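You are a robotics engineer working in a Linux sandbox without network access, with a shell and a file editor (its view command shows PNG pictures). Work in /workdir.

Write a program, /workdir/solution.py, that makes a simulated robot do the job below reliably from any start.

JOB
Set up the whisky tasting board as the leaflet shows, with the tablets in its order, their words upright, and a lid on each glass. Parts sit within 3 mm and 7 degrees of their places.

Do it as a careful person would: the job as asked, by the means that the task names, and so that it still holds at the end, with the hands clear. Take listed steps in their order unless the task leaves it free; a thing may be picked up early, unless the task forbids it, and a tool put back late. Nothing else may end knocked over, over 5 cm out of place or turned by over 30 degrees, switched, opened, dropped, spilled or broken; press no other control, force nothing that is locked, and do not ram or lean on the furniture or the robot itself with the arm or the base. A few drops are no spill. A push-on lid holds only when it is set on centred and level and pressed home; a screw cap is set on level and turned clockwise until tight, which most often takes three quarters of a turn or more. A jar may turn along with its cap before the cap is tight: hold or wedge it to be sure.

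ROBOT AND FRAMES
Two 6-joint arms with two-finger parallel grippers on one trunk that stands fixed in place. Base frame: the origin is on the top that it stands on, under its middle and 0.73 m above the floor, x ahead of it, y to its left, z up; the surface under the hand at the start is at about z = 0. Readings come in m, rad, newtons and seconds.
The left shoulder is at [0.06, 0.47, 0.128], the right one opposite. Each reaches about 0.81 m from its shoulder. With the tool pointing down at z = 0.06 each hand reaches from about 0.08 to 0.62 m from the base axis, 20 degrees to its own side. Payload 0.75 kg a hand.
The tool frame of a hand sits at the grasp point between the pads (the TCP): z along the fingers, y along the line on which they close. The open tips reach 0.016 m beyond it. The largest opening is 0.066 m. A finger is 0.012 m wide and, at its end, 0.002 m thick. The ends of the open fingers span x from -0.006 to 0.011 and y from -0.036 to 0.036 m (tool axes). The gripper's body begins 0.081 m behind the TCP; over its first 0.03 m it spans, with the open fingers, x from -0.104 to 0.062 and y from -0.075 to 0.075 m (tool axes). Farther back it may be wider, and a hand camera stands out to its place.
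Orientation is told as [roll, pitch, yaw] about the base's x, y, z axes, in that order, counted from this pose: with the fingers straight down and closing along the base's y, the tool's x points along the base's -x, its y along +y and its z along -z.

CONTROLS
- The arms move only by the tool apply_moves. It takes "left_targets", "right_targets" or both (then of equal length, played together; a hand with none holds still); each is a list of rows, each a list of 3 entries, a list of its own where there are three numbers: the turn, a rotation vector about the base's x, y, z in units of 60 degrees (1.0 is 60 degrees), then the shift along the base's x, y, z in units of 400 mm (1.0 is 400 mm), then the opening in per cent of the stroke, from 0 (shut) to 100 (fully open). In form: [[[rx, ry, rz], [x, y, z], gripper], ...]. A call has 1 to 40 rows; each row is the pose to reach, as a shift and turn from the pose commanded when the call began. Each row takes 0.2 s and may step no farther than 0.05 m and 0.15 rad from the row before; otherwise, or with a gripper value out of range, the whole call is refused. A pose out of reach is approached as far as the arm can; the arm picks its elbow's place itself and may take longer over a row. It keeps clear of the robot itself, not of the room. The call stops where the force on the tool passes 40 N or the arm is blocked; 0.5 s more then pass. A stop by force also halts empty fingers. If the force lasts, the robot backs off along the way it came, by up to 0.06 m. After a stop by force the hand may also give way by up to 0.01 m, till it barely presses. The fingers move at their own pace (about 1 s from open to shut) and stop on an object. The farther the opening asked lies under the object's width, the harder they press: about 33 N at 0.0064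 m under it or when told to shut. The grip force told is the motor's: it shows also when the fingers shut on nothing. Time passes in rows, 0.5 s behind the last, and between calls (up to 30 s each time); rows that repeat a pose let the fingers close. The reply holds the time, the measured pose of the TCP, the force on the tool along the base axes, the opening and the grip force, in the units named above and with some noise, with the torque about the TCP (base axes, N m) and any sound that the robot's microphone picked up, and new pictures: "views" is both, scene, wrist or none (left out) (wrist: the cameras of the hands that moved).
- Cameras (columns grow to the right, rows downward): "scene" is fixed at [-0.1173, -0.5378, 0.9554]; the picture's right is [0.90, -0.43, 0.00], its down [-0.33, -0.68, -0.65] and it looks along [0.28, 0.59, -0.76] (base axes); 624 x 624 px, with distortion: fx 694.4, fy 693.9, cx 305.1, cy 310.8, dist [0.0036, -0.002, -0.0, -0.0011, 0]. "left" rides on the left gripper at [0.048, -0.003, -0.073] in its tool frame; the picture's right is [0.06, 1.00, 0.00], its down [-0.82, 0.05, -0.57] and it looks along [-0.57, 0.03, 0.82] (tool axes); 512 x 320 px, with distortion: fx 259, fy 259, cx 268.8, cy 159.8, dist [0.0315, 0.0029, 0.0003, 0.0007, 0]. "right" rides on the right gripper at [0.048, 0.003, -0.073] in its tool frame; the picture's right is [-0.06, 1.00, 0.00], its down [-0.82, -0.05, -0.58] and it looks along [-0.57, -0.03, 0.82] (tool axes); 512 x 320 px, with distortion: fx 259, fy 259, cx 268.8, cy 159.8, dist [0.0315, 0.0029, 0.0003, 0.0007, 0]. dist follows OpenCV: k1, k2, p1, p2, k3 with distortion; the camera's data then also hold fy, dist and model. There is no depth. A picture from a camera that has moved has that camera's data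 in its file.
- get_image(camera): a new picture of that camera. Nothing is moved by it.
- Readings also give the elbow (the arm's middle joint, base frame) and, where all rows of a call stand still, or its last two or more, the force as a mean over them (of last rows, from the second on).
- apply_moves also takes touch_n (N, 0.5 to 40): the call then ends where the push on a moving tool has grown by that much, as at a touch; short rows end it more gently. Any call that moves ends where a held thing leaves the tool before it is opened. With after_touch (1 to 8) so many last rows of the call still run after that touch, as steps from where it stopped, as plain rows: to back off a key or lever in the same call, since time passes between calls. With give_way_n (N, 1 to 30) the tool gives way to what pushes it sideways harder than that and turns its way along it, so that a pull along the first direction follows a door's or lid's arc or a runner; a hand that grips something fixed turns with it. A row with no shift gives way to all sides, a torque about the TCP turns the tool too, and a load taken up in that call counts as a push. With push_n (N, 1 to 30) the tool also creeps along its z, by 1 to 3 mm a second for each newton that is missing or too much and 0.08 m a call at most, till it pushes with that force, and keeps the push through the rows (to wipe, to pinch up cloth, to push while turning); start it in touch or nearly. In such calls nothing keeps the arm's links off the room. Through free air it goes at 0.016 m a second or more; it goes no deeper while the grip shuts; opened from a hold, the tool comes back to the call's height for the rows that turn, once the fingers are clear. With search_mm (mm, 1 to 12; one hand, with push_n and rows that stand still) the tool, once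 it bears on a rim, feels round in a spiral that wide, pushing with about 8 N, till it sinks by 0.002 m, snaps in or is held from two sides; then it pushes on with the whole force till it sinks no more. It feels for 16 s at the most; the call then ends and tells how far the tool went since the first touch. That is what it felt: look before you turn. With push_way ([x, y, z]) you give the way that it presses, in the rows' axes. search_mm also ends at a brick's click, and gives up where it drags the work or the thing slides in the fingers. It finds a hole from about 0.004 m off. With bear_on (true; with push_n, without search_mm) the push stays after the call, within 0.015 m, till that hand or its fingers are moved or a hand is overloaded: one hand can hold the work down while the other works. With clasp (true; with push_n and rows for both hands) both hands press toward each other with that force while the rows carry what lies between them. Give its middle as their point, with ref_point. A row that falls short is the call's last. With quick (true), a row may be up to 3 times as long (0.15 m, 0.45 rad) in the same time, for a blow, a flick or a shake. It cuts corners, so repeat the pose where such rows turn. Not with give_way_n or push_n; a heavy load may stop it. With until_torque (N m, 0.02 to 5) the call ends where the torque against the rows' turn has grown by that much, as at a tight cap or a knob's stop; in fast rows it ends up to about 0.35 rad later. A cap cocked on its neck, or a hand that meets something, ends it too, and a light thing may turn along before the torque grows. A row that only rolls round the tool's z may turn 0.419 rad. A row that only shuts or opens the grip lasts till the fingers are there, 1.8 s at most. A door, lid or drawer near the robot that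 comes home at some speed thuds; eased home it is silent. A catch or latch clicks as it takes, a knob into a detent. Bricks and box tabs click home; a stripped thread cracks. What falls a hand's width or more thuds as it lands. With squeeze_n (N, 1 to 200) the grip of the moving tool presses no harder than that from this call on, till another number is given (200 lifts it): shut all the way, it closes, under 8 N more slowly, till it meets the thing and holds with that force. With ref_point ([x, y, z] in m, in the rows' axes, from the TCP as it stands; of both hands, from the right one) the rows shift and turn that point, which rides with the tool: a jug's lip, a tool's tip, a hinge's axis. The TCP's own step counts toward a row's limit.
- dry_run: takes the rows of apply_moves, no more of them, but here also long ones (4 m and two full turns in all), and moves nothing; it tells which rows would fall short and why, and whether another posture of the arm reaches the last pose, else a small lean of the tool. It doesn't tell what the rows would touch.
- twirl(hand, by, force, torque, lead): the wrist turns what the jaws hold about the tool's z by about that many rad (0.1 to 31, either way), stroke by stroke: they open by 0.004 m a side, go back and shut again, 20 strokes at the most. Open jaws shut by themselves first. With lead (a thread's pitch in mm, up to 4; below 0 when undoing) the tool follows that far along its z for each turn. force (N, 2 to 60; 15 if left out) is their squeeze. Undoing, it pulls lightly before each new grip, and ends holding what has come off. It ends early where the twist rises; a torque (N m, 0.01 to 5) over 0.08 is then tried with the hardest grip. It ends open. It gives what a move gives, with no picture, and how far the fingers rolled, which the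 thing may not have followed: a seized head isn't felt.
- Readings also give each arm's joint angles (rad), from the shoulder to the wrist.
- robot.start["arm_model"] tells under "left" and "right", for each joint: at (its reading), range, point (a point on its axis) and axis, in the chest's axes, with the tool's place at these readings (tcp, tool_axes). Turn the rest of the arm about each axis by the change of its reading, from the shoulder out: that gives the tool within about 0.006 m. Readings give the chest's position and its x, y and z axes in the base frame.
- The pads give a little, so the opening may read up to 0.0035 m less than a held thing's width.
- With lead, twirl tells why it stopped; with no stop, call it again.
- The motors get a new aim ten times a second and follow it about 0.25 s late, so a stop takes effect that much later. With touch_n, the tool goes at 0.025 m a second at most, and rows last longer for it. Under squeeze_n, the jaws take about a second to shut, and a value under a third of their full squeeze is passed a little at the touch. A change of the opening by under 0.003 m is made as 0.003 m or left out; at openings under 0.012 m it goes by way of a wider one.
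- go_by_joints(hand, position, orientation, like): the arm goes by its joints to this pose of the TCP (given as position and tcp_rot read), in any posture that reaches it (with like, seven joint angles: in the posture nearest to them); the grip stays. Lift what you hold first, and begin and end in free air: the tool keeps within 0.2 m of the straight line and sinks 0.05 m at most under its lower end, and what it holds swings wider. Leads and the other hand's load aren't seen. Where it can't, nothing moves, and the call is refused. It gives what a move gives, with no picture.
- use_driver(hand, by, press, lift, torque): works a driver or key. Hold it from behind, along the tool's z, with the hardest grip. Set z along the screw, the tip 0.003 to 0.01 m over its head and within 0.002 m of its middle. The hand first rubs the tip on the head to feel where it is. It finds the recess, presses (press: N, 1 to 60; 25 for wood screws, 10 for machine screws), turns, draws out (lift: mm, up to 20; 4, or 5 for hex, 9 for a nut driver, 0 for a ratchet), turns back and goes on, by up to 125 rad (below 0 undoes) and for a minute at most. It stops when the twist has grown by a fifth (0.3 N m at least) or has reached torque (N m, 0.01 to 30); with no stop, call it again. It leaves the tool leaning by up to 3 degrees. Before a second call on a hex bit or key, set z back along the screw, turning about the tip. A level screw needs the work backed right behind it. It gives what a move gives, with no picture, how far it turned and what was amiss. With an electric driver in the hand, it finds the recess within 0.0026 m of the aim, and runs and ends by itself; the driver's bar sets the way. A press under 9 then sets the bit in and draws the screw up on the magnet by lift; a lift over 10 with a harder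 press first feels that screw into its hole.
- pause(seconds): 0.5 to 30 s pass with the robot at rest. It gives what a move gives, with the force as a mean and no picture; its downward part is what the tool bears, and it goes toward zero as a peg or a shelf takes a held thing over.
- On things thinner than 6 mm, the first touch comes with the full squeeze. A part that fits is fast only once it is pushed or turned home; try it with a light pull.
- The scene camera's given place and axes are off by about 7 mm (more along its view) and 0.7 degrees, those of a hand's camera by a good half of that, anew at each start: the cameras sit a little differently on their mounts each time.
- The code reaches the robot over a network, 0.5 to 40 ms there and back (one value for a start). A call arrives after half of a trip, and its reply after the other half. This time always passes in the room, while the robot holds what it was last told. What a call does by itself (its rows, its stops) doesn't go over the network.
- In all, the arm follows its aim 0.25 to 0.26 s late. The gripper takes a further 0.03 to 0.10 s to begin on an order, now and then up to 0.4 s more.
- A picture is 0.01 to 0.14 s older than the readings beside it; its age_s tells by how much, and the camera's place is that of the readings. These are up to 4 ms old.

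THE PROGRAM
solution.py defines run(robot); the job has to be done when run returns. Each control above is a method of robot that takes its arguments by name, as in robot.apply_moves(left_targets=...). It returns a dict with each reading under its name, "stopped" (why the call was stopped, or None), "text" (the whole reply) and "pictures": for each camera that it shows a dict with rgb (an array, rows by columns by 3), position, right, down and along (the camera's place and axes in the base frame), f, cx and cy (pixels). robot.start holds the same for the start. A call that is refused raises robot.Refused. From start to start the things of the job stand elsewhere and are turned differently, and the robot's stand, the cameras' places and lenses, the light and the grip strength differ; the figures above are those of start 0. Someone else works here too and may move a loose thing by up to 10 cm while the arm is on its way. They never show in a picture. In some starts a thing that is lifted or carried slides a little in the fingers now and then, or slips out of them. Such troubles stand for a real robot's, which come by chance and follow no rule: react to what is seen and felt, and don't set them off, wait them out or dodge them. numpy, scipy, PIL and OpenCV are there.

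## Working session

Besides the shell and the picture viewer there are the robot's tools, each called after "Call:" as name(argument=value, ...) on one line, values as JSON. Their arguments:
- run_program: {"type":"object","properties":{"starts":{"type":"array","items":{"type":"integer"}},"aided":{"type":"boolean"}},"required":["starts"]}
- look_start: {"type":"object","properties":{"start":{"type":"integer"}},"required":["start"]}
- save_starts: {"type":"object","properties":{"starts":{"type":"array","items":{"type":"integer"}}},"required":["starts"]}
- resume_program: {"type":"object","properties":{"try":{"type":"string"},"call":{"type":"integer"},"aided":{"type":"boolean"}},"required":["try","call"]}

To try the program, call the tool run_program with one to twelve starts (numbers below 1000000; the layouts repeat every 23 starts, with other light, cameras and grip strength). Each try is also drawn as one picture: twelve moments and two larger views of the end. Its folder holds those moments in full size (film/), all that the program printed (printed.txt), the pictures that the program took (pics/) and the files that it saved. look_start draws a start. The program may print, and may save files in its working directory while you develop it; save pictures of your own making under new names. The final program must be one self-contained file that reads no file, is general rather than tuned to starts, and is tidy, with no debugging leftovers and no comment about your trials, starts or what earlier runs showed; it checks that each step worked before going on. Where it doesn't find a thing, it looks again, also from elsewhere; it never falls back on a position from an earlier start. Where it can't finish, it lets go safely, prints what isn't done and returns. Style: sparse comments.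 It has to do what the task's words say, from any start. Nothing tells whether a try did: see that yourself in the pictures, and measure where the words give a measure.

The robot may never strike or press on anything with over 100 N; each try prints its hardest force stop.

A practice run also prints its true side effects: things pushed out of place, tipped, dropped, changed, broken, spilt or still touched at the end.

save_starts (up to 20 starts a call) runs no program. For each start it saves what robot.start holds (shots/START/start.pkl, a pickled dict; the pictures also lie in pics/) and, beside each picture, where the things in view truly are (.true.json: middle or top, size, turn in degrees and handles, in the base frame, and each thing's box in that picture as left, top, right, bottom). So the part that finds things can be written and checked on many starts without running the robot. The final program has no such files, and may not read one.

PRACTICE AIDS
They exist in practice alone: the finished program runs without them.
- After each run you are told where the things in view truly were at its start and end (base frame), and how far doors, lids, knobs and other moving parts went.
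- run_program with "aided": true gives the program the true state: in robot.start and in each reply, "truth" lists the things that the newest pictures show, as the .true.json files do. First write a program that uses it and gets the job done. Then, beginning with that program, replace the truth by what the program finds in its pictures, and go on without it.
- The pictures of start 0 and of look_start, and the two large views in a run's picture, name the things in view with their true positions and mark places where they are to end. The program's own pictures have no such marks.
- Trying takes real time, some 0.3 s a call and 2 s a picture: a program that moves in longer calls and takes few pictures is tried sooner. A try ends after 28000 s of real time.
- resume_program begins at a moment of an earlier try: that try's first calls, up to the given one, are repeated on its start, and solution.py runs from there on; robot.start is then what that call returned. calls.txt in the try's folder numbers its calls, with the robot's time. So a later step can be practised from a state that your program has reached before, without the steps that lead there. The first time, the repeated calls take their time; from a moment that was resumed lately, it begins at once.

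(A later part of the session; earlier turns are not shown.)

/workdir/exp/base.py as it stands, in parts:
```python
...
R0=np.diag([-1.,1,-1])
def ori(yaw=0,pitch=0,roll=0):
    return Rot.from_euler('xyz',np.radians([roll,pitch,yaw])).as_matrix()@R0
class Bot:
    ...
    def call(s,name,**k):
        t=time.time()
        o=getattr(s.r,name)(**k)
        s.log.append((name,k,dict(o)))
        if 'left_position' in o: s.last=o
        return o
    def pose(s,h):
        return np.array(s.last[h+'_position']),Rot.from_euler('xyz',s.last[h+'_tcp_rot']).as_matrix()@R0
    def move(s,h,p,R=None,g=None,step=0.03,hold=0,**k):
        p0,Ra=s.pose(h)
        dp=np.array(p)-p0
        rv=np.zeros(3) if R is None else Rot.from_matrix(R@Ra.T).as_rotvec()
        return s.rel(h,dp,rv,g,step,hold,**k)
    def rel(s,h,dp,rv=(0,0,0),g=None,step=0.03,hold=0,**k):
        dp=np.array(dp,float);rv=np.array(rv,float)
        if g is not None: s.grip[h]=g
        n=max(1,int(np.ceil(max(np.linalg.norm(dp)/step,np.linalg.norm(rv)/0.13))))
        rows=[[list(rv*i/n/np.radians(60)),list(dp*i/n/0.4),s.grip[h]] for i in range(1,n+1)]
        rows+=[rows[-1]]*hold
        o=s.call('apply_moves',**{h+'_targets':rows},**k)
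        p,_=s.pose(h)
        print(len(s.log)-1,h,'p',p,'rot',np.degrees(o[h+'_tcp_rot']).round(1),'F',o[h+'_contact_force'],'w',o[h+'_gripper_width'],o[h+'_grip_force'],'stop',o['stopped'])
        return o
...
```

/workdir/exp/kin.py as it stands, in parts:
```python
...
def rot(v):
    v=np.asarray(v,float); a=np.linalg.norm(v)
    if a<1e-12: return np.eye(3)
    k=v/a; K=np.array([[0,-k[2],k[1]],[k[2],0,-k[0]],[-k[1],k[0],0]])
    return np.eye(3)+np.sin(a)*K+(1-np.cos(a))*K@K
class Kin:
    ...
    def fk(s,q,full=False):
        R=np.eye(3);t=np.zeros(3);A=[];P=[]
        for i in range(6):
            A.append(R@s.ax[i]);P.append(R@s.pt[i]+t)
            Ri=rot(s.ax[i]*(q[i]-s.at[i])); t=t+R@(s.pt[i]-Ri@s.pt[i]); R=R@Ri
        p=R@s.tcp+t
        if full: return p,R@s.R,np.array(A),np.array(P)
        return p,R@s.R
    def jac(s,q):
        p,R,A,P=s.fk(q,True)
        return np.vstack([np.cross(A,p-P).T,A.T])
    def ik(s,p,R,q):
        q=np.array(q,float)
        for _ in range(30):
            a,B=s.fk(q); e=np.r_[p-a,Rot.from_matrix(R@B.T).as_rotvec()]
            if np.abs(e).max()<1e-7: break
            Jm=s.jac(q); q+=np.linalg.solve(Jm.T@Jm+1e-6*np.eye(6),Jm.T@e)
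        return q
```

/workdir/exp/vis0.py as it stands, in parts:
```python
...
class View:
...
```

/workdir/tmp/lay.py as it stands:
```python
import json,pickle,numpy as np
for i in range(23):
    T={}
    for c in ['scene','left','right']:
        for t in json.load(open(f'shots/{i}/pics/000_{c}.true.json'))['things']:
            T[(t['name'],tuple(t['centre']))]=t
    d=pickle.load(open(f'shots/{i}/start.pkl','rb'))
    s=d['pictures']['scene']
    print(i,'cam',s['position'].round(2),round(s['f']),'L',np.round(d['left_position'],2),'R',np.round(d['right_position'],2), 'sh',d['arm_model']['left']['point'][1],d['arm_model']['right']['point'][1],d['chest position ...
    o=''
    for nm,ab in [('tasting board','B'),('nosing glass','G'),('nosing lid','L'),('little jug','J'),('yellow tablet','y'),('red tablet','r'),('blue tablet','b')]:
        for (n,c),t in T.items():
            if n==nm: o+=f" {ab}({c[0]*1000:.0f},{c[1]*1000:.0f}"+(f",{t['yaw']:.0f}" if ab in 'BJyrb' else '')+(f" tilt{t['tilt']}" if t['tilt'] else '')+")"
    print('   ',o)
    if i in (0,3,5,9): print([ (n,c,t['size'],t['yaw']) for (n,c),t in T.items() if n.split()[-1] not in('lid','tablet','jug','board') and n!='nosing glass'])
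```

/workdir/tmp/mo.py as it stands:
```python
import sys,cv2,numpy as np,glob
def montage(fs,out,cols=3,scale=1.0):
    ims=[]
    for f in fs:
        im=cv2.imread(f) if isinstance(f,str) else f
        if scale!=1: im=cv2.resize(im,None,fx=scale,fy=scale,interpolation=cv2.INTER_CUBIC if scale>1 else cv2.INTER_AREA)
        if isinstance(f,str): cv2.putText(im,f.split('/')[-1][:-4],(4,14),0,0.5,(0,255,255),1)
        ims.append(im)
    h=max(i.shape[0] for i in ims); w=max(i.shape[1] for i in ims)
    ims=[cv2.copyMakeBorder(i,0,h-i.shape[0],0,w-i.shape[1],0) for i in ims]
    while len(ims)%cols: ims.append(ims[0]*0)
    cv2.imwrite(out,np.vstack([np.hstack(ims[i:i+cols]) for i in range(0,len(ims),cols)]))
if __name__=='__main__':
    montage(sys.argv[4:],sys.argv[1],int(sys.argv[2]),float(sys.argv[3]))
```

View /workdir/tmp/a.png

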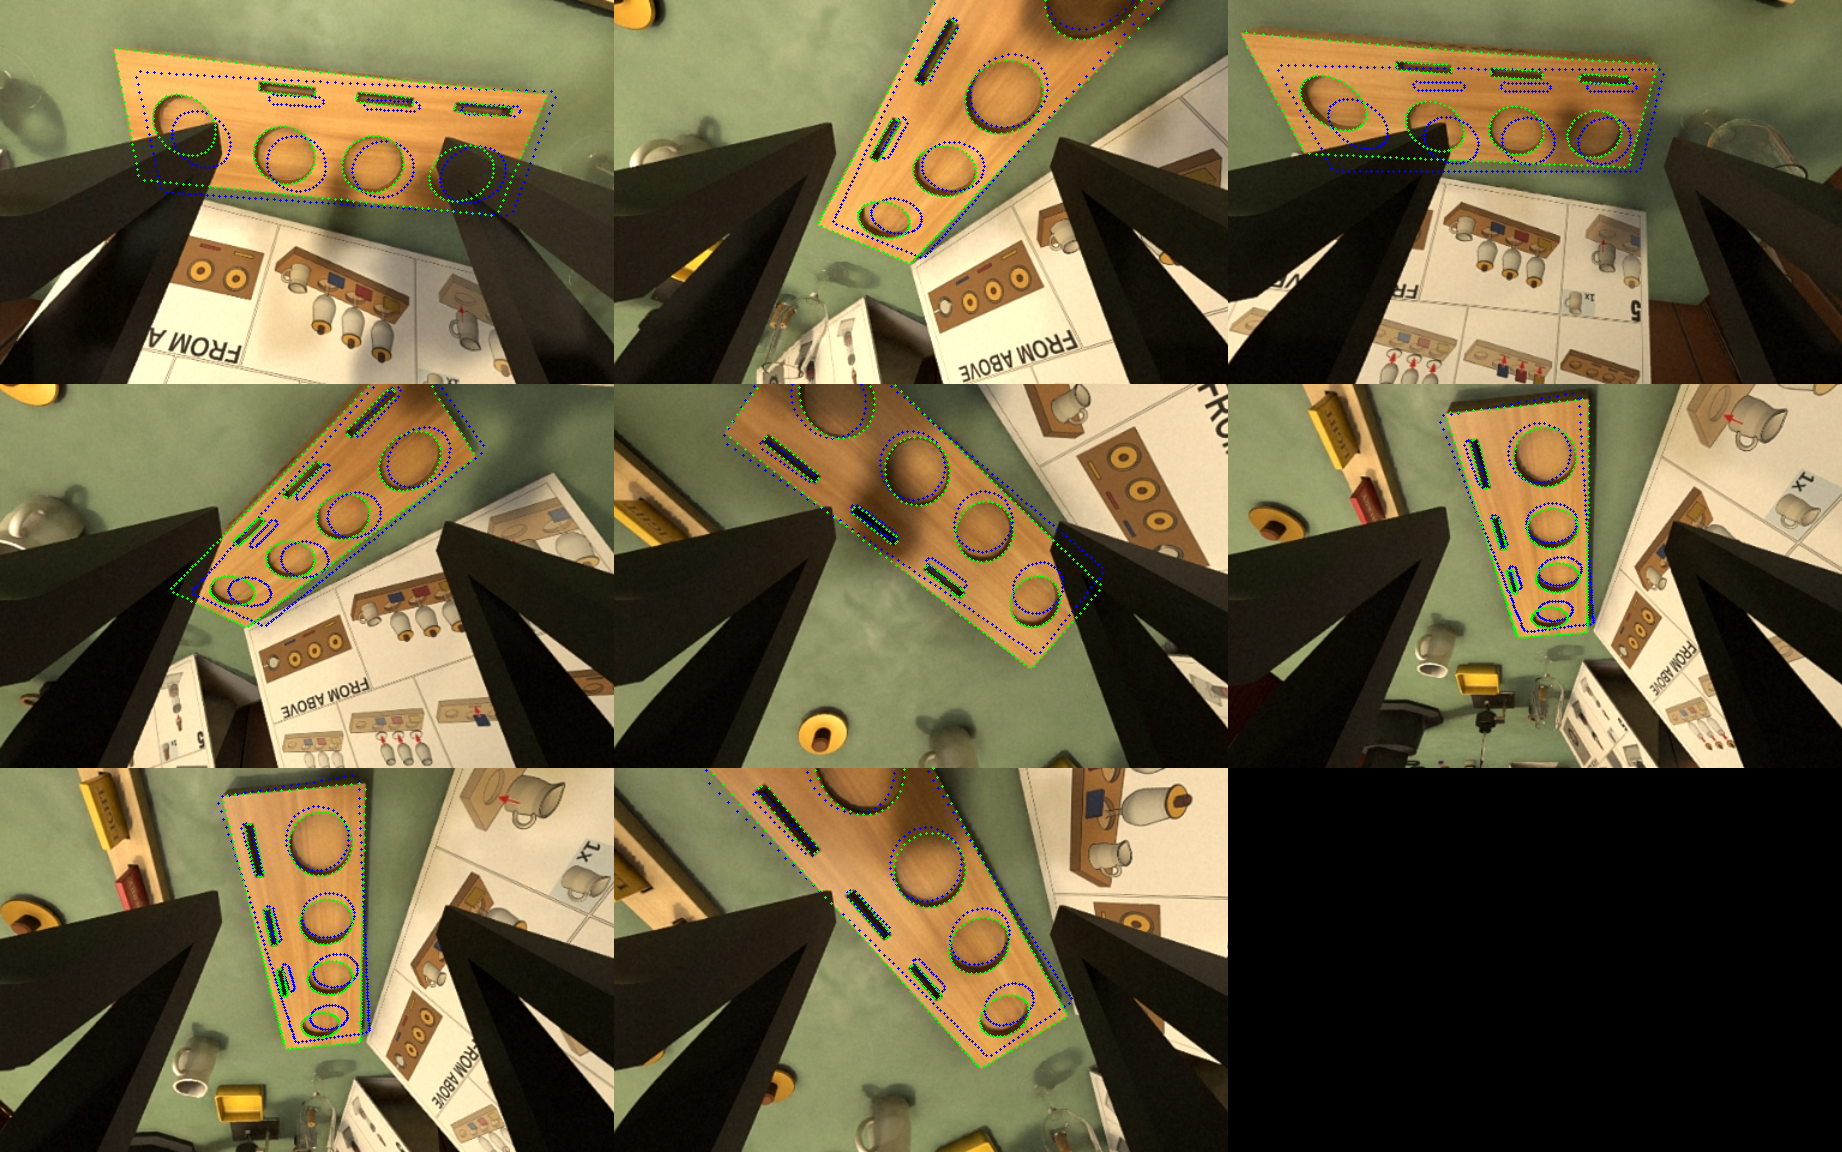

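```bash
cd /workdir; cat > tmp/cal2.py <<'E'
import sys;sys.path.insert(0,'exp');sys.path.insert(0,'tmp')
from vis0 import *;from base import *
from scipy.optimize import least_squares
np.set_printoptions(precision=2,suppress=True,linewidth=170)
out=pickle.load(open('tmp/cal1.pkl','rb'))
def lg(R): return Rot.from_matrix(R).as_rotvec()
def gtorque(k,q):
    p,R,A,P=k.fk(q,True)
    # masses: upper arm, forearm, wrist, hand
    ms=[(1,0.8,(P[1]+P[2])/2+(P[2]-P[1])*.17),(2,0.32,P[2]+(P[3]-P[2])*.52),(3,0.41,P[3]+(P[4]-P[3])*.5),(4,0.12,P[4]+R[:,2]*.04),(5,0.55,P[4]+R[:,2]*.11)]
    return np.array([sum(A[j]@np.cross(c-P[j],[0,0,-9.81*m]) for l,m,c in ms if l>=j) for j in range(6)])
D={}
for s in (0,1,2,4):
    L=pickle.load(open(f'runs/004_start{s}/log.pkl','rb'))
    B=[t for t in L[0][2]['truth'] if t['name']=='tasting board'][0]
    for h in('left','right'):
        k=Kin(L[0][2],h);rows=[];pc=np.array(L[0][2][h+'_position']);Rc=ori()
        for i,(n,a,o) in enumerate(L):
            if h+'_targets' in a:
                r=a[h+'_targets'][-1]; pc=pc+np.array(r[1])*.4; Rc=rot(np.array(r[0])*np.pi/3)@Rc
            m=[c for c in out if c['s']==s and c['i']==i and c['h']==h]
            if not m or o[h+'_gripper_width']<0.06: continue
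            q=np.array(o[h+'_joint angles'])[J];qp=np.array(L[i-1][2][h+'_joint angles'])[J]
            p=np.array(o[h+'_position']);R=Rot.from_euler('xyz',o[h+'_tcp_rot']).as_matrix()@R0
            v=View(o['pictures'][h],False)
            rows.append(dict(q=q,dq=q-qp,p=p,R=R,cp=R.T@(v.p-p),cR=R.T@v.R,m=m[0],g=gtorque(k,q),e=k.ik(pc,Rc,q)-q,J=k.jac(q),F=o[h+'_contact_force']))
        D[s,h]=(k,B,rows)
pickle.dump(D,open('tmp/cal2.pkl','wb'))
def fit(s,h,feats,show=False):
    k,B,rows=D[s,h]
    Fs=[feats(r) for r in rows];nf=Fs[0].shape[1]
    def res(x,raw=False):
        o=[];Rb=rot([0,0,np.radians(B['yaw'])+x[14]]);tb=np.array(B['centre'][:2]+[0])+[x[12],x[13],0]
        for r,F in zip(rows,Fs):
            p0,Ra=k.fk(r['q']);p1,R1=k.fk(r['q']+x[:6]+F@x[15:])
            p=r['p']+p1-p0;R=R1@Ra.T@r['R']
            pc=p+R@(r['cp']+x[6:9]);Rc=R@rot(x[9:12])@r['cR']
            Rt=Rb@r['m']['R'].T;pt=tb-Rt@r['m']['t']
            o.append(np.r_[(pt-pc)*1000,np.degrees(lg(Rt@Rc.T))*4])
        if raw: return np.array(o)/[1,1,1,4,4,4]
        return np.r_[np.ravel(o),x[:6]/0.05*.5,x[6:9]/.003*.5,x[9:12]/.006*.5,x[12:14]/.0004,x[14]/.005,x[15:]/.05*.5]
    x=least_squares(res,np.zeros(15+nf),x_scale=0.01,loss='soft_l1').x;r=res(x,True)
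    print(s,h,'rms',np.sqrt((r**2).mean(0)),'dq',np.degrees(x[:6]),'cam',x[6:9]*1000,np.degrees(x[9:12]),'\n      ex',np.degrees(x[15:]))
    return r
if __name__=='__main__':
  for nm,f in [('offs',lambda r:np.zeros((6,0))),('grav',lambda r:np.diag(r['g'])[:,1:5]),('grav+dir',lambda r:np.c_[np.diag(r['g'])[:,1:5],np.diag(np.tanh(r['dq']/.02))])]:
    print(nm)
    for s,h in D: fit(s,h,f)
E
time python3 tmp/cal2.py
```

```text
offs
0 left rms [0.63 0.47 0.63 0.09 0.13 0.07] dq [ 0.18  0.24 -0.64 -1.3   1.55  3.68] cam [-4.29 -2.52  6.36] [ 0.18 -0.31 -0.02] 
      ex []
0 right rms [0.44 0.44 1.18 0.1  0.1  0.09] dq [ 1.03  0.18  0.27 -1.11 -2.31  5.37] cam [-4.29 -0.36 -0.16] [-0.21  0.26  0.06] 
      ex []
1 left rms [0.56 0.6  0.37 0.12 0.12 0.06] dq [-1.27 -0.55  0.23  3.43 -0.68 -0.65] cam [-6.42 -1.   -2.22] [0.21 0.37 0.01] 
      ex []
1 right rms [0.47 0.25 0.48 0.05 0.09 0.04] dq [ 0.2  -0.17  0.3  -0.03 -1.03  1.18] cam [ 3.07  1.19 -6.19] [ 0.26 -0.35  0.  ] 
      ex []
2 left rms [0.54 0.42 0.46 0.1  0.15 0.06] dq [-0.17 -0.26  0.23  0.7  -0.53  2.17] cam [0.17 0.72 0.79] [ 0.17  0.57 -0.04] 
      ex []
2 right rms [0.44 0.35 0.44 0.05 0.08 0.06] dq [ 0.01  0.79 -1.02 -0.47  0.9   0.42] cam [-0.77 -2.9  -3.74] [-0.18 -0.15  0.03] 
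      ex []
4 left rms [0.41 0.44 0.52 0.09 0.1  0.05] dq [-0.55 -0.36  0.36  0.78  0.42  1.11] cam [-6.17  1.22  5.87] [-0.05 -0.02 -0.03] 
      ex []
4 right rms [0.67 0.36 0.48 0.09 0.15 0.08] dq [-0.69 -0.76  0.96  1.81 -0.67 -3.65] cam [ 0.94 -0.96 -2.74] [ 0.24  0.27 -0.03] 
      ex []
grav
0 left rms [0.65 0.51 0.5  0.09 0.14 0.07] dq [ 0.18  0.57 -2.16 -1.29  1.52  3.66] cam [-4.3  -2.51  5.96] [ 0.17 -0.33 -0.02] 
      ex [-0.04  0.44 -0.2  -0.45]
0 right rms [0.47 0.52 1.06 0.09 0.11 0.08] dq [ 1.03 -0.07  2.55 -1.09 -2.43  5.42] cam [-4.27 -0.27  0.09] [-0.18  0.29  0.06] 
      ex [ 0.03 -0.67 -0.13  1.33]
1 left rms [0.56 0.58 0.38 0.11 0.12 0.06] dq [-1.28 -0.43  1.95  3.44 -0.74 -0.66] cam [-6.43 -0.98 -2.52] [0.2  0.36 0.02] 
      ex [-0.02 -0.5  -0.21  0.2 ]
1 right rms [0.47 0.26 0.42 0.05 0.09 0.04] dq [ 0.21 -0.12  2.34 -0.03 -1.12  1.2 ] cam [ 3.06  1.2  -6.18] [ 0.26 -0.35  0.  ] 
      ex [-0.01 -0.6  -0.03  0.74]
2 left rms [0.52 0.4  0.37 0.09 0.14 0.06] dq [-0.17 -0.37  2.05  0.68 -0.51  2.18] cam [0.18 0.7  0.99] [ 0.18  0.58 -0.04] 
      ex [ 0.01 -0.54  0.38  0.2 ]
2 right rms [0.39 0.32 0.41 0.07 0.07 0.06] dq [ 0.01  0.87 -1.84 -0.44  0.85  0.4 ] cam [-0.71 -2.93 -4.1 ] [-0.18 -0.12  0.03] 
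      ex [-0.01  0.25 -0.63 -0.18]
4 left rms [0.41 0.44 0.51 0.08 0.09 0.06] dq [-0.55 -0.31 -0.84  0.79  0.37  1.1 ] cam [-6.21  1.22  5.49] [-0.05 -0.04 -0.03] 
      ex [ 0.    0.36 -0.49 -0.59]
4 right rms [0.68 0.34 0.4  0.08 0.16 0.08] dq [-0.69 -1.23  0.14  1.8  -0.61 -3.63] cam [ 0.89 -0.9  -2.5 ] [ 0.22  0.27 -0.03] 
      ex [ 0.07  0.24 -0.14 -0.34]
grav+dir
0 left rms [0.64 0.51 0.5  0.08 0.14 0.06] dq [ 0.18  0.56 -2.06 -1.3   1.48  3.67] cam [-4.26 -2.5   5.67] [ 0.17 -0.33 -0.02] 
      ex [-0.03  0.41 -0.19 -0.61 -0.02 -0.01  0.01 -0.   -0.01 -0.04]
0 right rms [0.42 0.48 0.92 0.1  0.13 0.08] dq [ 1.04  0.09  2.1  -1.1  -2.53  5.42] cam [-4.33 -0.38 -0.12] [-0.2   0.3   0.06] 
      ex [-0.   -0.49 -0.2   1.21  0.01 -0.03 -0.14 -0.   -0.06  0.04]
1 left rms [0.56 0.58 0.34 0.11 0.12 0.07] dq [-1.26 -0.52  1.58  3.43 -0.7  -0.67] cam [-6.44 -0.97 -2.25] [0.21 0.36 0.02] 
      ex [-0.02 -0.38 -0.15  0.17  0.03 -0.01 -0.04  0.01 -0.03 -0.02]
1 right rms [0.45 0.29 0.34 0.05 0.1  0.04] dq [ 0.21 -0.07  2.48 -0.03 -1.16  1.2 ] cam [ 3.02  1.15 -6.17] [ 0.25 -0.34  0.  ] 
      ex [-0.02 -0.62 -0.2   0.79  0.01 -0.01 -0.05 -0.01 -0.03  0.02]
2 left rms [0.52 0.41 0.36 0.09 0.14 0.06] dq [-0.17 -0.34  2.07  0.68 -0.48  2.18] cam [0.14 0.7  1.11] [ 0.18  0.57 -0.05] 
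      ex [ 0.   -0.55  0.49  0.3   0.01  0.02  0.02  0.03  0.02 -0.  ]
2 right rms [0.38 0.32 0.41 0.07 0.08 0.05] dq [ 0.01  0.88 -1.68 -0.43  0.87  0.4 ] cam [-0.66 -2.95 -4.05] [-0.17 -0.12  0.03] 
      ex [-0.01  0.19 -0.67 -0.17 -0.01 -0.    0.01 -0.01 -0.01 -0.03]
4 left rms [0.41 0.42 0.53 0.08 0.09 0.05] dq [-0.55 -0.3  -0.83  0.79  0.4   1.1 ] cam [-6.23  1.21  5.6 ] [-0.06 -0.04 -0.03] 
      ex [ 0.    0.36 -0.46 -0.46  0.01  0.02  0.03  0.01  0.03 -0.01]
4 right rms [0.68 0.32 0.38 0.08 0.16 0.06] dq [-0.7  -1.17 -0.    1.8  -0.66 -3.65] cam [ 1.06 -0.93 -2.85] [ 0.21  0.28 -0.03] 
      ex [ 0.06  0.28 -0.01 -0.15 -0.03  0.02  0.03 -0.01  0.05  0.05]
real	0m43.199s
user	0m43.217s
sys	0m0.128s
```

```bash
cd /workdir
cat exp/base.py exp/kin.py | sed 's/^        print(len/        0 and print(len/' > solution.py; cat >> solution.py <<'E'
def run(robot):
    b=Bot(robot);h='left';k=Kin(robot.start,h);rec=[]
    st=dict(pc=np.array(robot.start[h+'_position']),Rc=ori())
    def meas():
        p,R=b.pose(h);return k.ik(p,R,np.array(b.last[h+'_joint angles'])[J])
    def send(qs,tag,**kw):
        rows=[]
        for q in qs:
            p,R=k.fk(q);rows.append([list(Rot.from_matrix(R@st['Rc'].T).as_rotvec()/(np.pi/3)),list((p-st['pc'])/.4),100])
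        b.call('apply_moves',left_targets=rows,**kw);st['pc'],st['Rc']=p,R
        rec.append((tag,qs[-1].copy(),meas(),np.array(b.last[h+'_joint angles'])[J],b.last['time_s'],b.last[h+'_contact_force']))
    qc=k.ik(st['pc'],st['Rc'],meas())
    try:
      for P in ([0.36,0.2,0.19],[0.36,0.02,0.17]):
        q0=k.ik(np.array(P),ori(),qc);send(np.linspace(qc,q0,12)[1:],'go');qc=q0
        u=np.radians([0.3,-0.7,0.7,0.4,0.6,0.4])
        for a in list(np.arange(1,13)*.25)+list(3-np.arange(1,25)*.25)+list(-3+np.arange(1,13)*.5):
            qc=q0+u*a;send([qc],'step')
        b.call('pause',seconds=3);rec.append(('pause',qc,meas(),np.array(b.last[h+'_joint angles'])[J],b.last['time_s'],0))
        for n in (1,2,4,8):
            for a in(-4,4):
                q1=q0+u*a*np.array([1,1,-1,1,1,1])*.6;send(np.linspace(qc,q1,n+1)[1:],'n%d'%n);qc=q1
    finally:
        pickle.dump(rec,open('rec.pkl','wb'))
E
```

```text
(no output)
```

Call:
run_program(starts=[0,1])

```text
start 0: the program crashed; ended at 94 s after 110 calls; force stops 0; side effects: none; picture: runs/005_start0/film.png
truly, at the start (base frame, m): tasting board middle [0.381, 0.131, 0.012], turned -80.0 degrees; nosing glass middle [0.452, 0.46, 0.063], turned 172.0 degrees; nosing lid middle [0.098, 0.15, 0.013], turned -116.0 degrees; yellow tablet middle [0.213, 0.27, 0.027], turned -90.0 degrees; nosing glass middle [0.337, 0.374, 0.063], turned 101.0 degrees; nosing lid middle [0.152, 0.046, 0.013], turned -66.0 degrees; red tablet middle [0.213, 0.2, 0.027], turned -90.0 degrees; nosing glass middle [0.41, -0.148, 0.063], turned 134.0 degrees; nosing lid middle [0.118, -0.12, 0.013], turned 62.0 degrees; blue tablet middle [0.213, 0.34, 0.027], turned -90.0 degrees; little jug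 middle [0.225, -0.06, 0.034], turned 113.0 degrees; perished seal middle [0.408, -0.49, 0.004], turned 90.0 degrees; optic top middle [0.408, -0.41, 0.01], turned 90.0 degrees; sight glass middle [0.408, -0.33, 0.026], turned 90.0 degrees; optic leaflet middle [0.577, -0.37, 0.133], turned -90.0 degrees; corked nut middle [0.408, -0.26, 0.021], turned 90.0 degrees
truly, at the end (base frame, m): tasting board middle [0.381, 0.131, 0.012], turned -80.0 degrees; nosing glass middle [0.452, 0.46, 0.063], turned 172.0 degrees; nosing lid middle [0.098, 0.15, 0.013], turned -116.0 degrees; yellow tablet middle [0.213, 0.27, 0.027], turned -90.0 degrees; nosing glass middle [0.337, 0.374, 0.063], turned 101.0 degrees; nosing lid middle [0.152, 0.046, 0.013], turned -66.0 degrees; red tablet middle [0.213, 0.2, 0.027], turned -90.0 degrees; nosing glass middle [0.41, -0.148, 0.063], turned 134.0 degrees; nosing lid middle [0.118, -0.12, 0.013], turned 62.0 degrees; blue tablet middle [0.213, 0.34, 0.027], turned -90.0 degrees; little jug middle [0.225, -0.06, 0.034], turned 113.0 degrees; perished seal middle [0.408, -0.49, 0.004], turned 90.0 degrees; optic top middle [0.408, -0.41, 0.01], turned 90.0 degrees; sight glass middle [0.408, -0.33, 0.026], turned 90.0 degrees; optic leaflet middle [0.577, -0.37, 0.133], turned -90.0 degrees; tasting board leaflet middle [0.577, 0.16, 0.133], turned -90.0 degrees
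Traceback (most recent call last):
  File "solution.py", line 87, in run
    q1=q0+u*a*np.array([1,1,-1,1,1,1])*.6;send(np.linspace(qc,q1,n+1)[1:],'n%d'%n);qc=q1
                                          ~~~~^^^^^^^^^^^^^^^^^^^^^^^^^^^^^^^^^^^^
  File "solution.py", line 75, in send
    b.call('apply_moves',left_targets=rows,**kw);st['pc'],st['Rc']=p,R
    ~~~~~~^^^^^^^^^^^^^^^^^^^^^^^^^^^^^^^^^^^^^^
  File "solution.py", line 12, in call
    o=getattr(s.r,name)(**k)
Refused: row 1 steps farther than a row can; nothing moved

start 1: the program crashed; ended at 98 s after 110 calls; force stops 0; side effects: none; picture: runs/005_start1/film.png
truly, at the start (base frame, m): tasting board middle [0.368, 0.138, 0.012], turned -80.0 degrees; nosing glass middle [0.301, 0.393, 0.063], turned -37.0 degrees; nosing lid middle [0.231, 0.093, 0.013], turned -97.0 degrees; yellow tablet middle [0.213, 0.27, 0.027], turned -90.0 degrees; nosing glass middle [0.466, 0.427, 0.063], turned -158.0 degrees; nosing lid middle [0.141, 0.133, 0.013], turned 126.0 degrees; red tablet middle [0.213, 0.2, 0.027], turned -90.0 degrees; nosing glass middle [0.412, -0.113, 0.063], turned 133.0 degrees; nosing lid middle [0.171, 0.018, 0.013], turned 20.0 degrees; blue tablet middle [0.213, 0.34, 0.027], turned -90.0 degrees; little jug middle [0.23, -0.088, 0.034], turned 79.0 degrees; perished seal middle [0.408, -0.49, 0.004], turned 90.0 degrees; optic top middle [0.408, -0.41, 0.01], turned 90.0 degrees; sight glass middle [0.408, -0.33, 0.026], turned 90.0 degrees; new seal middle [0.278, -0.49, 0.004], turned 90.0 degrees; optic leaflet middle [0.577, -0.37, 0.133], turned -90.0 degrees
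truly, at the end (base frame, m): tasting board middle [0.368, 0.138, 0.012], turned -80.0 degrees; nosing glass middle [0.301, 0.393, 0.063], turned -37.0 degrees; nosing lid middle [0.231, 0.093, 0.013], turned -97.0 degrees; yellow tablet middle [0.213, 0.27, 0.027], turned -90.0 degrees; nosing glass middle [0.466, 0.427, 0.063], turned -158.0 degrees; nosing lid middle [0.141, 0.133, 0.013], turned 126.0 degrees; red tablet middle [0.213, 0.2, 0.027], turned -90.0 degrees; nosing glass middle [0.412, -0.113, 0.063], turned 133.0 degrees; nosing lid middle [0.171, 0.018, 0.013], turned 20.0 degrees; blue tablet middle [0.213, 0.34, 0.027], turned -90.0 degrees; little jug middle [0.23, -0.088, 0.034], turned 79.0 degrees; perished seal middle [0.408, -0.49, 0.004], turned 90.0 degrees; optic top middle [0.408, -0.41, 0.01], turned 90.0 degrees; sight glass middle [0.408, -0.33, 0.026], turned 90.0 degrees; new seal middle [0.278, -0.49, 0.004], turned 90.0 degrees; optic leaflet middle [0.577, -0.37, 0.133], turned -90.0 degrees
Traceback (most recent call last):
  File "solution.py", line 87, in run
    q1=q0+u*a*np.array([1,1,-1,1,1,1])*.6;send(np.linspace(qc,q1,n+1)[1:],'n%d'%n);qc=q1
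                                          ~~~~^^^^^^^^^^^^^^^^^^^^^^^^^^^^^^^^^^^^
  File "solution.py", line 75, in send
    b.call('apply_moves',left_targets=rows,**kw);st['pc'],st['Rc']=p,R
    ~~~~~~^^^^^^^^^^^^^^^^^^^^^^^^^^^^^^^^^^^^^^
  File "solution.py", line 12, in call
    o=getattr(s.r,name)(**k)
Refused: row 1 steps farther than a row can; nothing moved
```

```bash
cd /workdir; python3 -c "import matplotlib; print(matplotlib.__version__)"; cat > tmp/plot.py <<'E'
import cv2,numpy as np
def plot(series,w=460,h=300,title=''):
    im=np.full((h,w,3),255,np.uint8)
    xs=np.concatenate([s[0] for s in series]);ys=np.concatenate([s[1] for s in series])
    x0,x1,y0,y1=xs.min(),xs.max()+1e-9,ys.min(),ys.max()+1e-9
    f=lambda x,y:(int(45+(x-x0)/(x1-x0)*(w-55)),int(h-20-(y-y0)/(y1-y0)*(h-40)))
    for y in np.linspace(y0,y1,5): cv2.line(im,f(x0,y),f(x1,y),(220,220,220));cv2.putText(im,'%.2f'%y,(0,f(x0,y)[1]),0,.35,(0,0,0))
    for x in np.linspace(x0,x1,5): cv2.putText(im,'%.2f'%x,(f(x,y0)[0]-25,h-4),0,.35,(0,0,0))
    cols=[(255,0,0),(0,0,255),(0,160,0),(200,0,200),(0,140,200),(100,100,100)]
    for i,s in enumerate(series):
        p=[f(x,y) for x,y in zip(s[0],s[1])]
        for a in p: cv2.circle(im,a,2,cols[i%6],-1)
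        if len(s)<3:
            for a,b in zip(p,p[1:]): cv2.line(im,a,b,cols[i%6],1)
    cv2.putText(im,title,(50,12),0,.45,(0,0,0));return im
E
cat > tmp/t.py <<'E'
import sys;sys.path.insert(0,'tmp')
import pickle,numpy as np
from plot import *;from mo import montage
np.set_printoptions(precision=2,suppress=True,linewidth=170)
R=[pickle.load(open(f'runs/005_start{s}/rec.pkl','rb')) for s in(0,1)]
ims=[]
for j in range(6):
    S=[]
    for rec in R:
        st=[r for r in rec if r[0]=='step']
        for seg in(st[:48],st[48:]):
            q0=seg[-1][1][j]-(seg[11][1][j]-seg[23][1][j])
            S.append((np.degrees([r[1][j]-q0 for r in seg]),np.degrees([r[2][j]-q0 for r in seg])))
    ims.append(plot(S,600,450,'joint %d'%j))
montage(ims,'tmp/a.png')
for r in R[0]:
    if r[0]!='step': print(r[0],np.degrees(r[1]-r[2]),np.degrees(r[2]-r[3]),r[4])
E
python3 tmp/t.py
```

```text
go [-0.09  0.42 -0.5   0.2  -0.65  0.01] [ 0.07  0.07 -0.01 -0.05  0.04  0.03] 2.7
pause [ 0.01 -1.49  0.34  0.   -0.33  0.1 ] [-0.04 -0.   -0.07  0.14 -0.02  0.06] 41.4
n1 [-0.25  0.48 -0.18 -0.13 -1.09 -0.27] [ 0.03 -0.03 -0.08  0.01  0.02  0.04] 42.1
n1 [-0.01 -1.66 -0.27  0.21 -0.62  0.16] [ 0.03 -0.04 -0.03 -0.02  0.02  0.05] 42.9
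n2 [-0.19  0.42  0.38 -0.22 -0.73 -0.09] [ 0.03 -0.02 -0.01 -0.02 -0.05  0.04] 43.8
n2 [-0.08 -1.75 -0.41  0.38 -0.56  0.02] [ 0.1  -0.01 -0.   -0.07 -0.05  0.07] 44.7
n4 [-0.13  0.33  0.1  -0.05 -0.53 -0.17] [-0.03  0.06 -0.08  0.04  0.03 -0.05] 46.0
n4 [ 0.15 -1.96 -0.08  0.23 -0.84  0.42] [-0.07 -0.02 -0.05 -0.04  0.07 -0.05] 47.4
n8 [-0.25  0.27  0.42  0.13 -0.93 -0.2 ] [ 0.04  0.02 -0.05 -0.08  0.03 -0.03] 49.5
n8 [-0.03 -1.43 -0.6   0.29 -0.36  0.13] [ 0.05 -0.04 -0.04  0.02  0.04 -0.04] 51.7
go [ 0.05  0.17 -0.87 -0.11 -0.07  0.03] [-0.06 -0.04 -0.16  0.04  0.05 -0.08] 54.5
pause [ 0.07 -2.11 -0.39  0.29  0.06  0.04] [ 0.01  0.08 -0.09  0.04  0.    0.01] 93.7
n1 [-0.14 -0.3   0.06 -0.09 -1.    0.03] [ 0.04  0.05 -0.21 -0.03  0.12 -0.02] 94.5Traceback (most recent call last):
  File "<string>", line 1, in <module>
    import matplotlib; print(matplotlib.__version__)
    ^^^^^^^^^^^^^^^^^
ModuleNotFoundError: No module named 'matplotlib'
```

View /workdir/tmp/a.png

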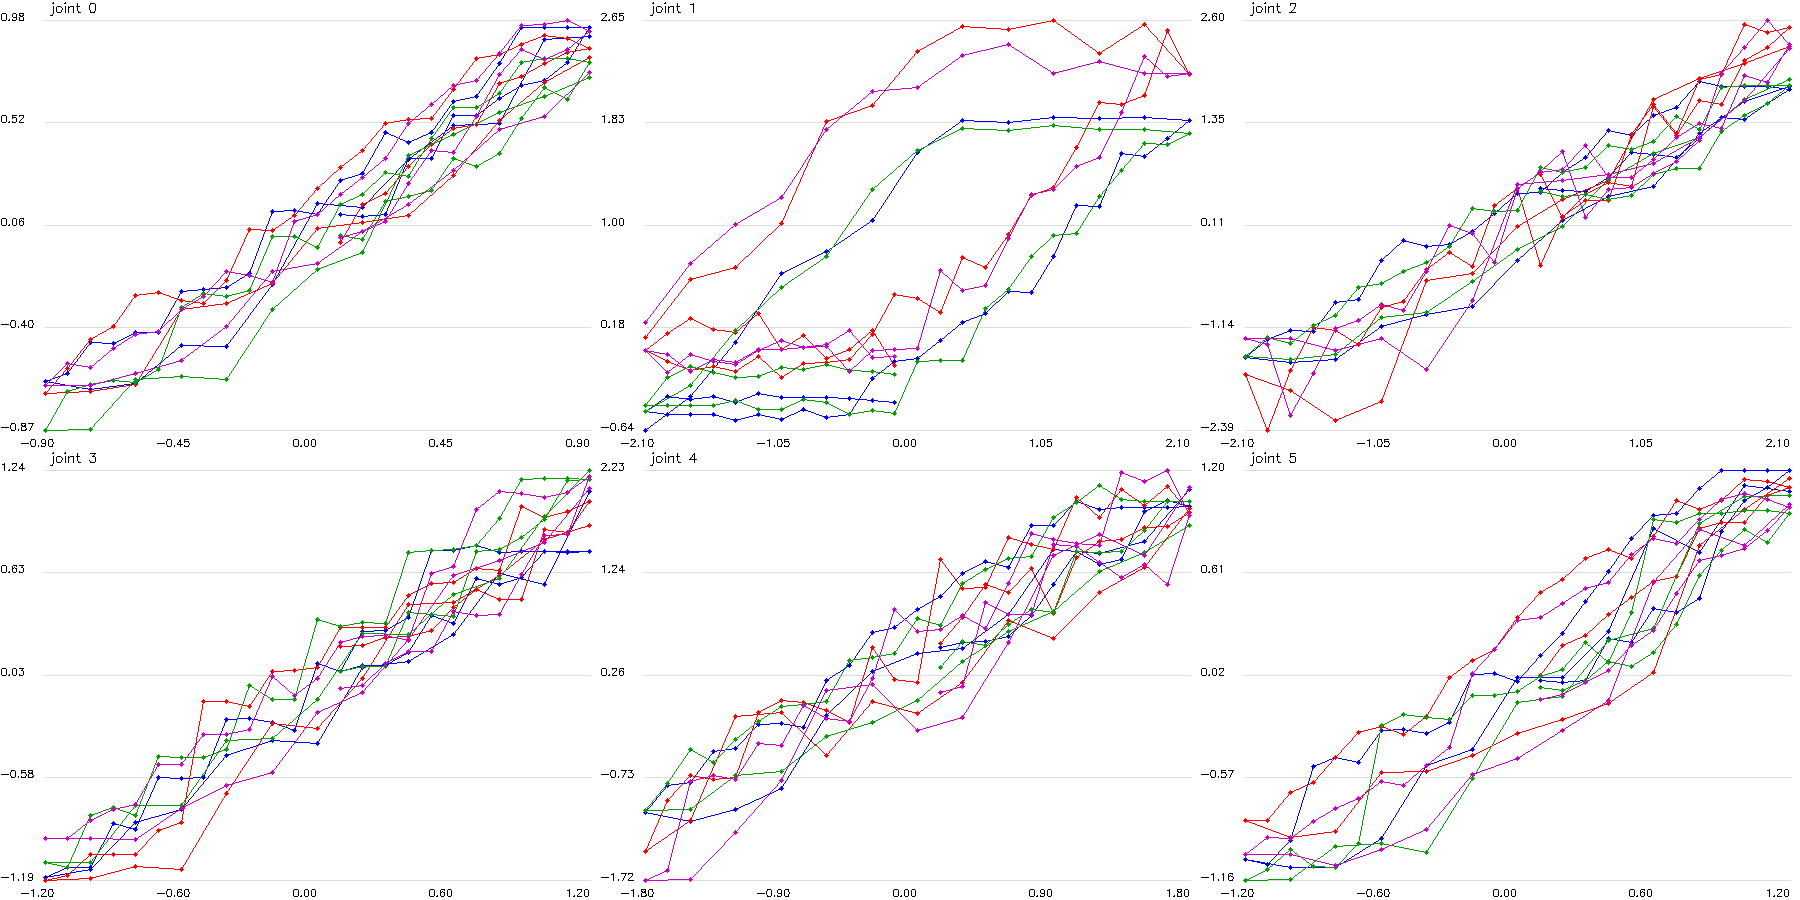

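```bash
cd /workdir; cat exp/base.py exp/kin.py | sed 's/^        print(len/        0 and print(len/' > solution.py; cat >> solution.py <<'E'
def run(robot):
    b=Bot(robot);h='left';rec=[]
    def note(tag): o=b.last;rec.append((tag,o['left_position'],o['left_tcp_rot'],o['left_contact_force'],o['left_joint angles'],o['time_s'],o.get('left_mean force'),o['stopped']))
    try:
        b.move(h,[0.36,0.2,0.19],ori());note('go')
        Z=[[0,0,0],[0,0,0],100]
        for i in range(12): b.call('pause',seconds=0.5);note('pause')
        for i in range(25): b.call('apply_moves',left_targets=[Z]);note('z1')
        for i in range(25): b.call('apply_moves',left_targets=[Z]*5);note('z5')
        for i in range(25): b.call('apply_moves',left_targets=[Z],touch_n=20);note('zt')
        for i in range(15): b.call('apply_moves',right_targets=[Z]);note('other')
        for i in range(30): b.call('apply_moves',left_targets=[[[0,0,0],[0,0,-0.002/.4],100]]);note('d2')
        b.rel(h,[0,0,0.06])
        for i in range(30): b.call('apply_moves',left_targets=[[[0,0,0],[0,0,-0.002/.4],100]],touch_n=20);note('d2t')
        b.rel(h,[0,0,0.06])
        for i in range(15): b.call('apply_moves',left_targets=[[[0,0,0],[0,0,-0.001*j/.4],100] for j in(1,2,3,4)]);note('d4')
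        b.rel(h,[0,0,0.06])
        for i in range(6): b.call('apply_moves',left_targets=[Z]*3,push_n=3);note('push')
        print(b.last['text'])
    finally:
        pickle.dump(rec,open('rec.pkl','wb'))
E
```

```text
(no output)
```

Call:
run_program(starts=[0], aided=true)

```text
start 0: the program ran to its end; ended at 172 s after 187 calls; force stops 0; side effects: none; picture: runs/006_start0/film.png
truly, at the start (base frame, m): tasting board middle [0.381, 0.131, 0.012], turned -80.0 degrees; nosing glass middle [0.452, 0.46, 0.063], turned 172.0 degrees; nosing lid middle [0.098, 0.15, 0.013], turned -116.0 degrees; yellow tablet middle [0.213, 0.27, 0.027], turned -90.0 degrees; nosing glass middle [0.337, 0.374, 0.063], turned 101.0 degrees; nosing lid middle [0.152, 0.046, 0.013], turned -66.0 degrees; red tablet middle [0.213, 0.2, 0.027], turned -90.0 degrees; nosing glass middle [0.41, -0.148, 0.063], turned 134.0 degrees; nosing lid middle [0.118, -0.12, 0.013], turned 62.0 degrees; blue tablet middle [0.213, 0.34, 0.027], turned -90.0 degrees; little jug middle [0.225, -0.06, 0.034], turned 113.0 degrees; perished seal middle [0.408, -0.49, 0.004], turned 90.0 degrees; optic top middle [0.408, -0.41, 0.01], turned 90.0 degrees; sight glass middle [0.408, -0.33, 0.026], turned 90.0 degrees; optic leaflet middle [0.577, -0.37, 0.133], turned -90.0 degrees; corked nut middle [0.408, -0.26, 0.021], turned 90.0 degrees
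truly, at the end (base frame, m): tasting board middle [0.381, 0.131, 0.012], turned -80.0 degrees; nosing glass middle [0.452, 0.46, 0.063], turned 172.0 degrees; nosing lid middle [0.098, 0.15, 0.013], turned -116.0 degrees; yellow tablet middle [0.213, 0.27, 0.027], turned -90.0 degrees; nosing glass middle [0.337, 0.374, 0.063], turned 101.0 degrees; nosing lid middle [0.152, 0.046, 0.013], turned -66.0 degrees; red tablet middle [0.213, 0.2, 0.027], turned -90.0 degrees; nosing glass middle [0.41, -0.148, 0.063], turned 134.0 degrees; nosing lid middle [0.118, -0.12, 0.013], turned 62.0 degrees; blue tablet middle [0.213, 0.34, 0.027], turned -90.0 degrees; little jug middle [0.225, -0.06, 0.034], turned 113.0 degrees; perished seal middle [0.408, -0.49, 0.004], turned 90.0 degrees; optic top middle [0.408, -0.41, 0.01], turned 90.0 degrees; tasting board leaflet middle [0.577, 0.16, 0.133], turned -90.0 degrees; sight glass middle [0.408, -0.33, 0.026], turned 90.0 degrees; optic leaflet middle [0.577, -0.37, 0.133], turned -90.0 degrees
time_s: 172.4
left_position: [0.3592, 0.201, 0.1583]
left_tcp_rot: [0.003, 0.002, 0.0]
left_contact_force: [3.7, -2.8, 2.5]
left_mean force: [3.63, -3.48, 2.08]
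left_moment: [0.14, 0.07, 0.0]
left_gripper_width: 0.066
left_grip_force: 0.1
left_joint angles: [0.733, 0.166, 0.0, 1.592, 0.0, 1.388, 0.731]
left_elbow: [0.1411, 0.3981, 0.4139]
right_position: [0.3953, -0.47, 0.2033]
right_tcp_rot: [-0.002, 0.012, 0.003]
right_contact_force: [1.1, -0.6, 0.6]
right_mean force: [0.74, 0.25, 0.87]
right_moment: [0.0, 0.15, 0.01]
right_gripper_width: 0.066
right_grip_force: 0.1
right_joint angles: [0.002, -0.068, 0.0, 1.733, -0.002, 1.489, -0.003]
right_elbow: [0.099, -0.4699, 0.431]
left joints allow a turn about the tool's z of: [3.665, -2.269]
chest position: [0.0, 0.0, 0.1278]
chest axes: [[1.0, 0.0, 0.0], [0.0, 1.0, 0.0], [0.0, 0.0, 1.0]]
```

```bash
cd /workdir; cat > tmp/t.py <<'E'
import sys;sys.path.insert(0,'tmp')
import pickle,numpy as np,glob
from plot import *;from mo import montage
np.set_printoptions(precision=2,suppress=True,linewidth=170)
rec=pickle.load(open(sorted(glob.glob('runs/*/rec.pkl'))[-1],'rb'))
ims=[]
for tag in ['pause','z1','z5','zt','other','d2','d2t','d4','push']:
    r=[x for x in rec if x[0]==tag];P=np.array([x[1] for x in r])*1000;F=np.array([x[3] for x in r]);A=np.degrees([x[2] for x in r]);n=np.arange(len(r))
    if tag in('d2','d2t'): P[:,2]+=2*n
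    if tag=='d4': P[:,2]+=4*n
    print(tag,'P',P.std(0),'A',A.std(0),'F',F.std(0),'dt',(r[-1][5]-r[0][5])/(len(r)-1))
    ims.append(plot([(n,P[:,k]-[360,200,190][k]) for k in range(3)],title=tag+' pos'));ims.append(plot([(n,F[:,k]) for k in range(3)],title=tag+' F'))
montage(ims,'tmp/a.png',4)
E
python3 tmp/t.py
```

```text
pause P [0.05 0.   0.  ] A [0. 0. 0.] F [0.64 0.42 0.31] dt 1.0272727272727273
z1 P [0.   0.05 0.02] A [0. 0. 0.] F [0.61 0.51 0.47] dt 0.7250000000000001
z5 P [0.04 0.03 0.04] A [0. 0. 0.] F [0.4  0.5  0.51] dt 1.5249999999999997
zt P [0. 0. 0.] A [0.02 0.06 0.  ] F [0.46 0.49 0.47] dt 0.7250000000000002
other P [0. 0. 0.] A [0. 0. 0.] F [0.41 0.61 0.4 ] dt 0.7285714285714288
d2 P [0.41 0.86 1.24] A [0.14 0.14 0.  ] F [1.16 1.02 0.88] dt 0.7275862068965521
d2t P [0.44 0.4  4.54] A [0.42 0.48 0.  ] F [1.53 1.41 0.83] dt 0.7275862068965521
d4 P [0.62 0.59 3.93] A [0.44 0.47 0.  ] F [1.47 1.55 1.38] dt 1.328571428571428
push P [0.12 0.21 6.17] A [0.18 0.19 0.  ] F [0.67 0.71 0.38] dt 1.1400000000000035
```

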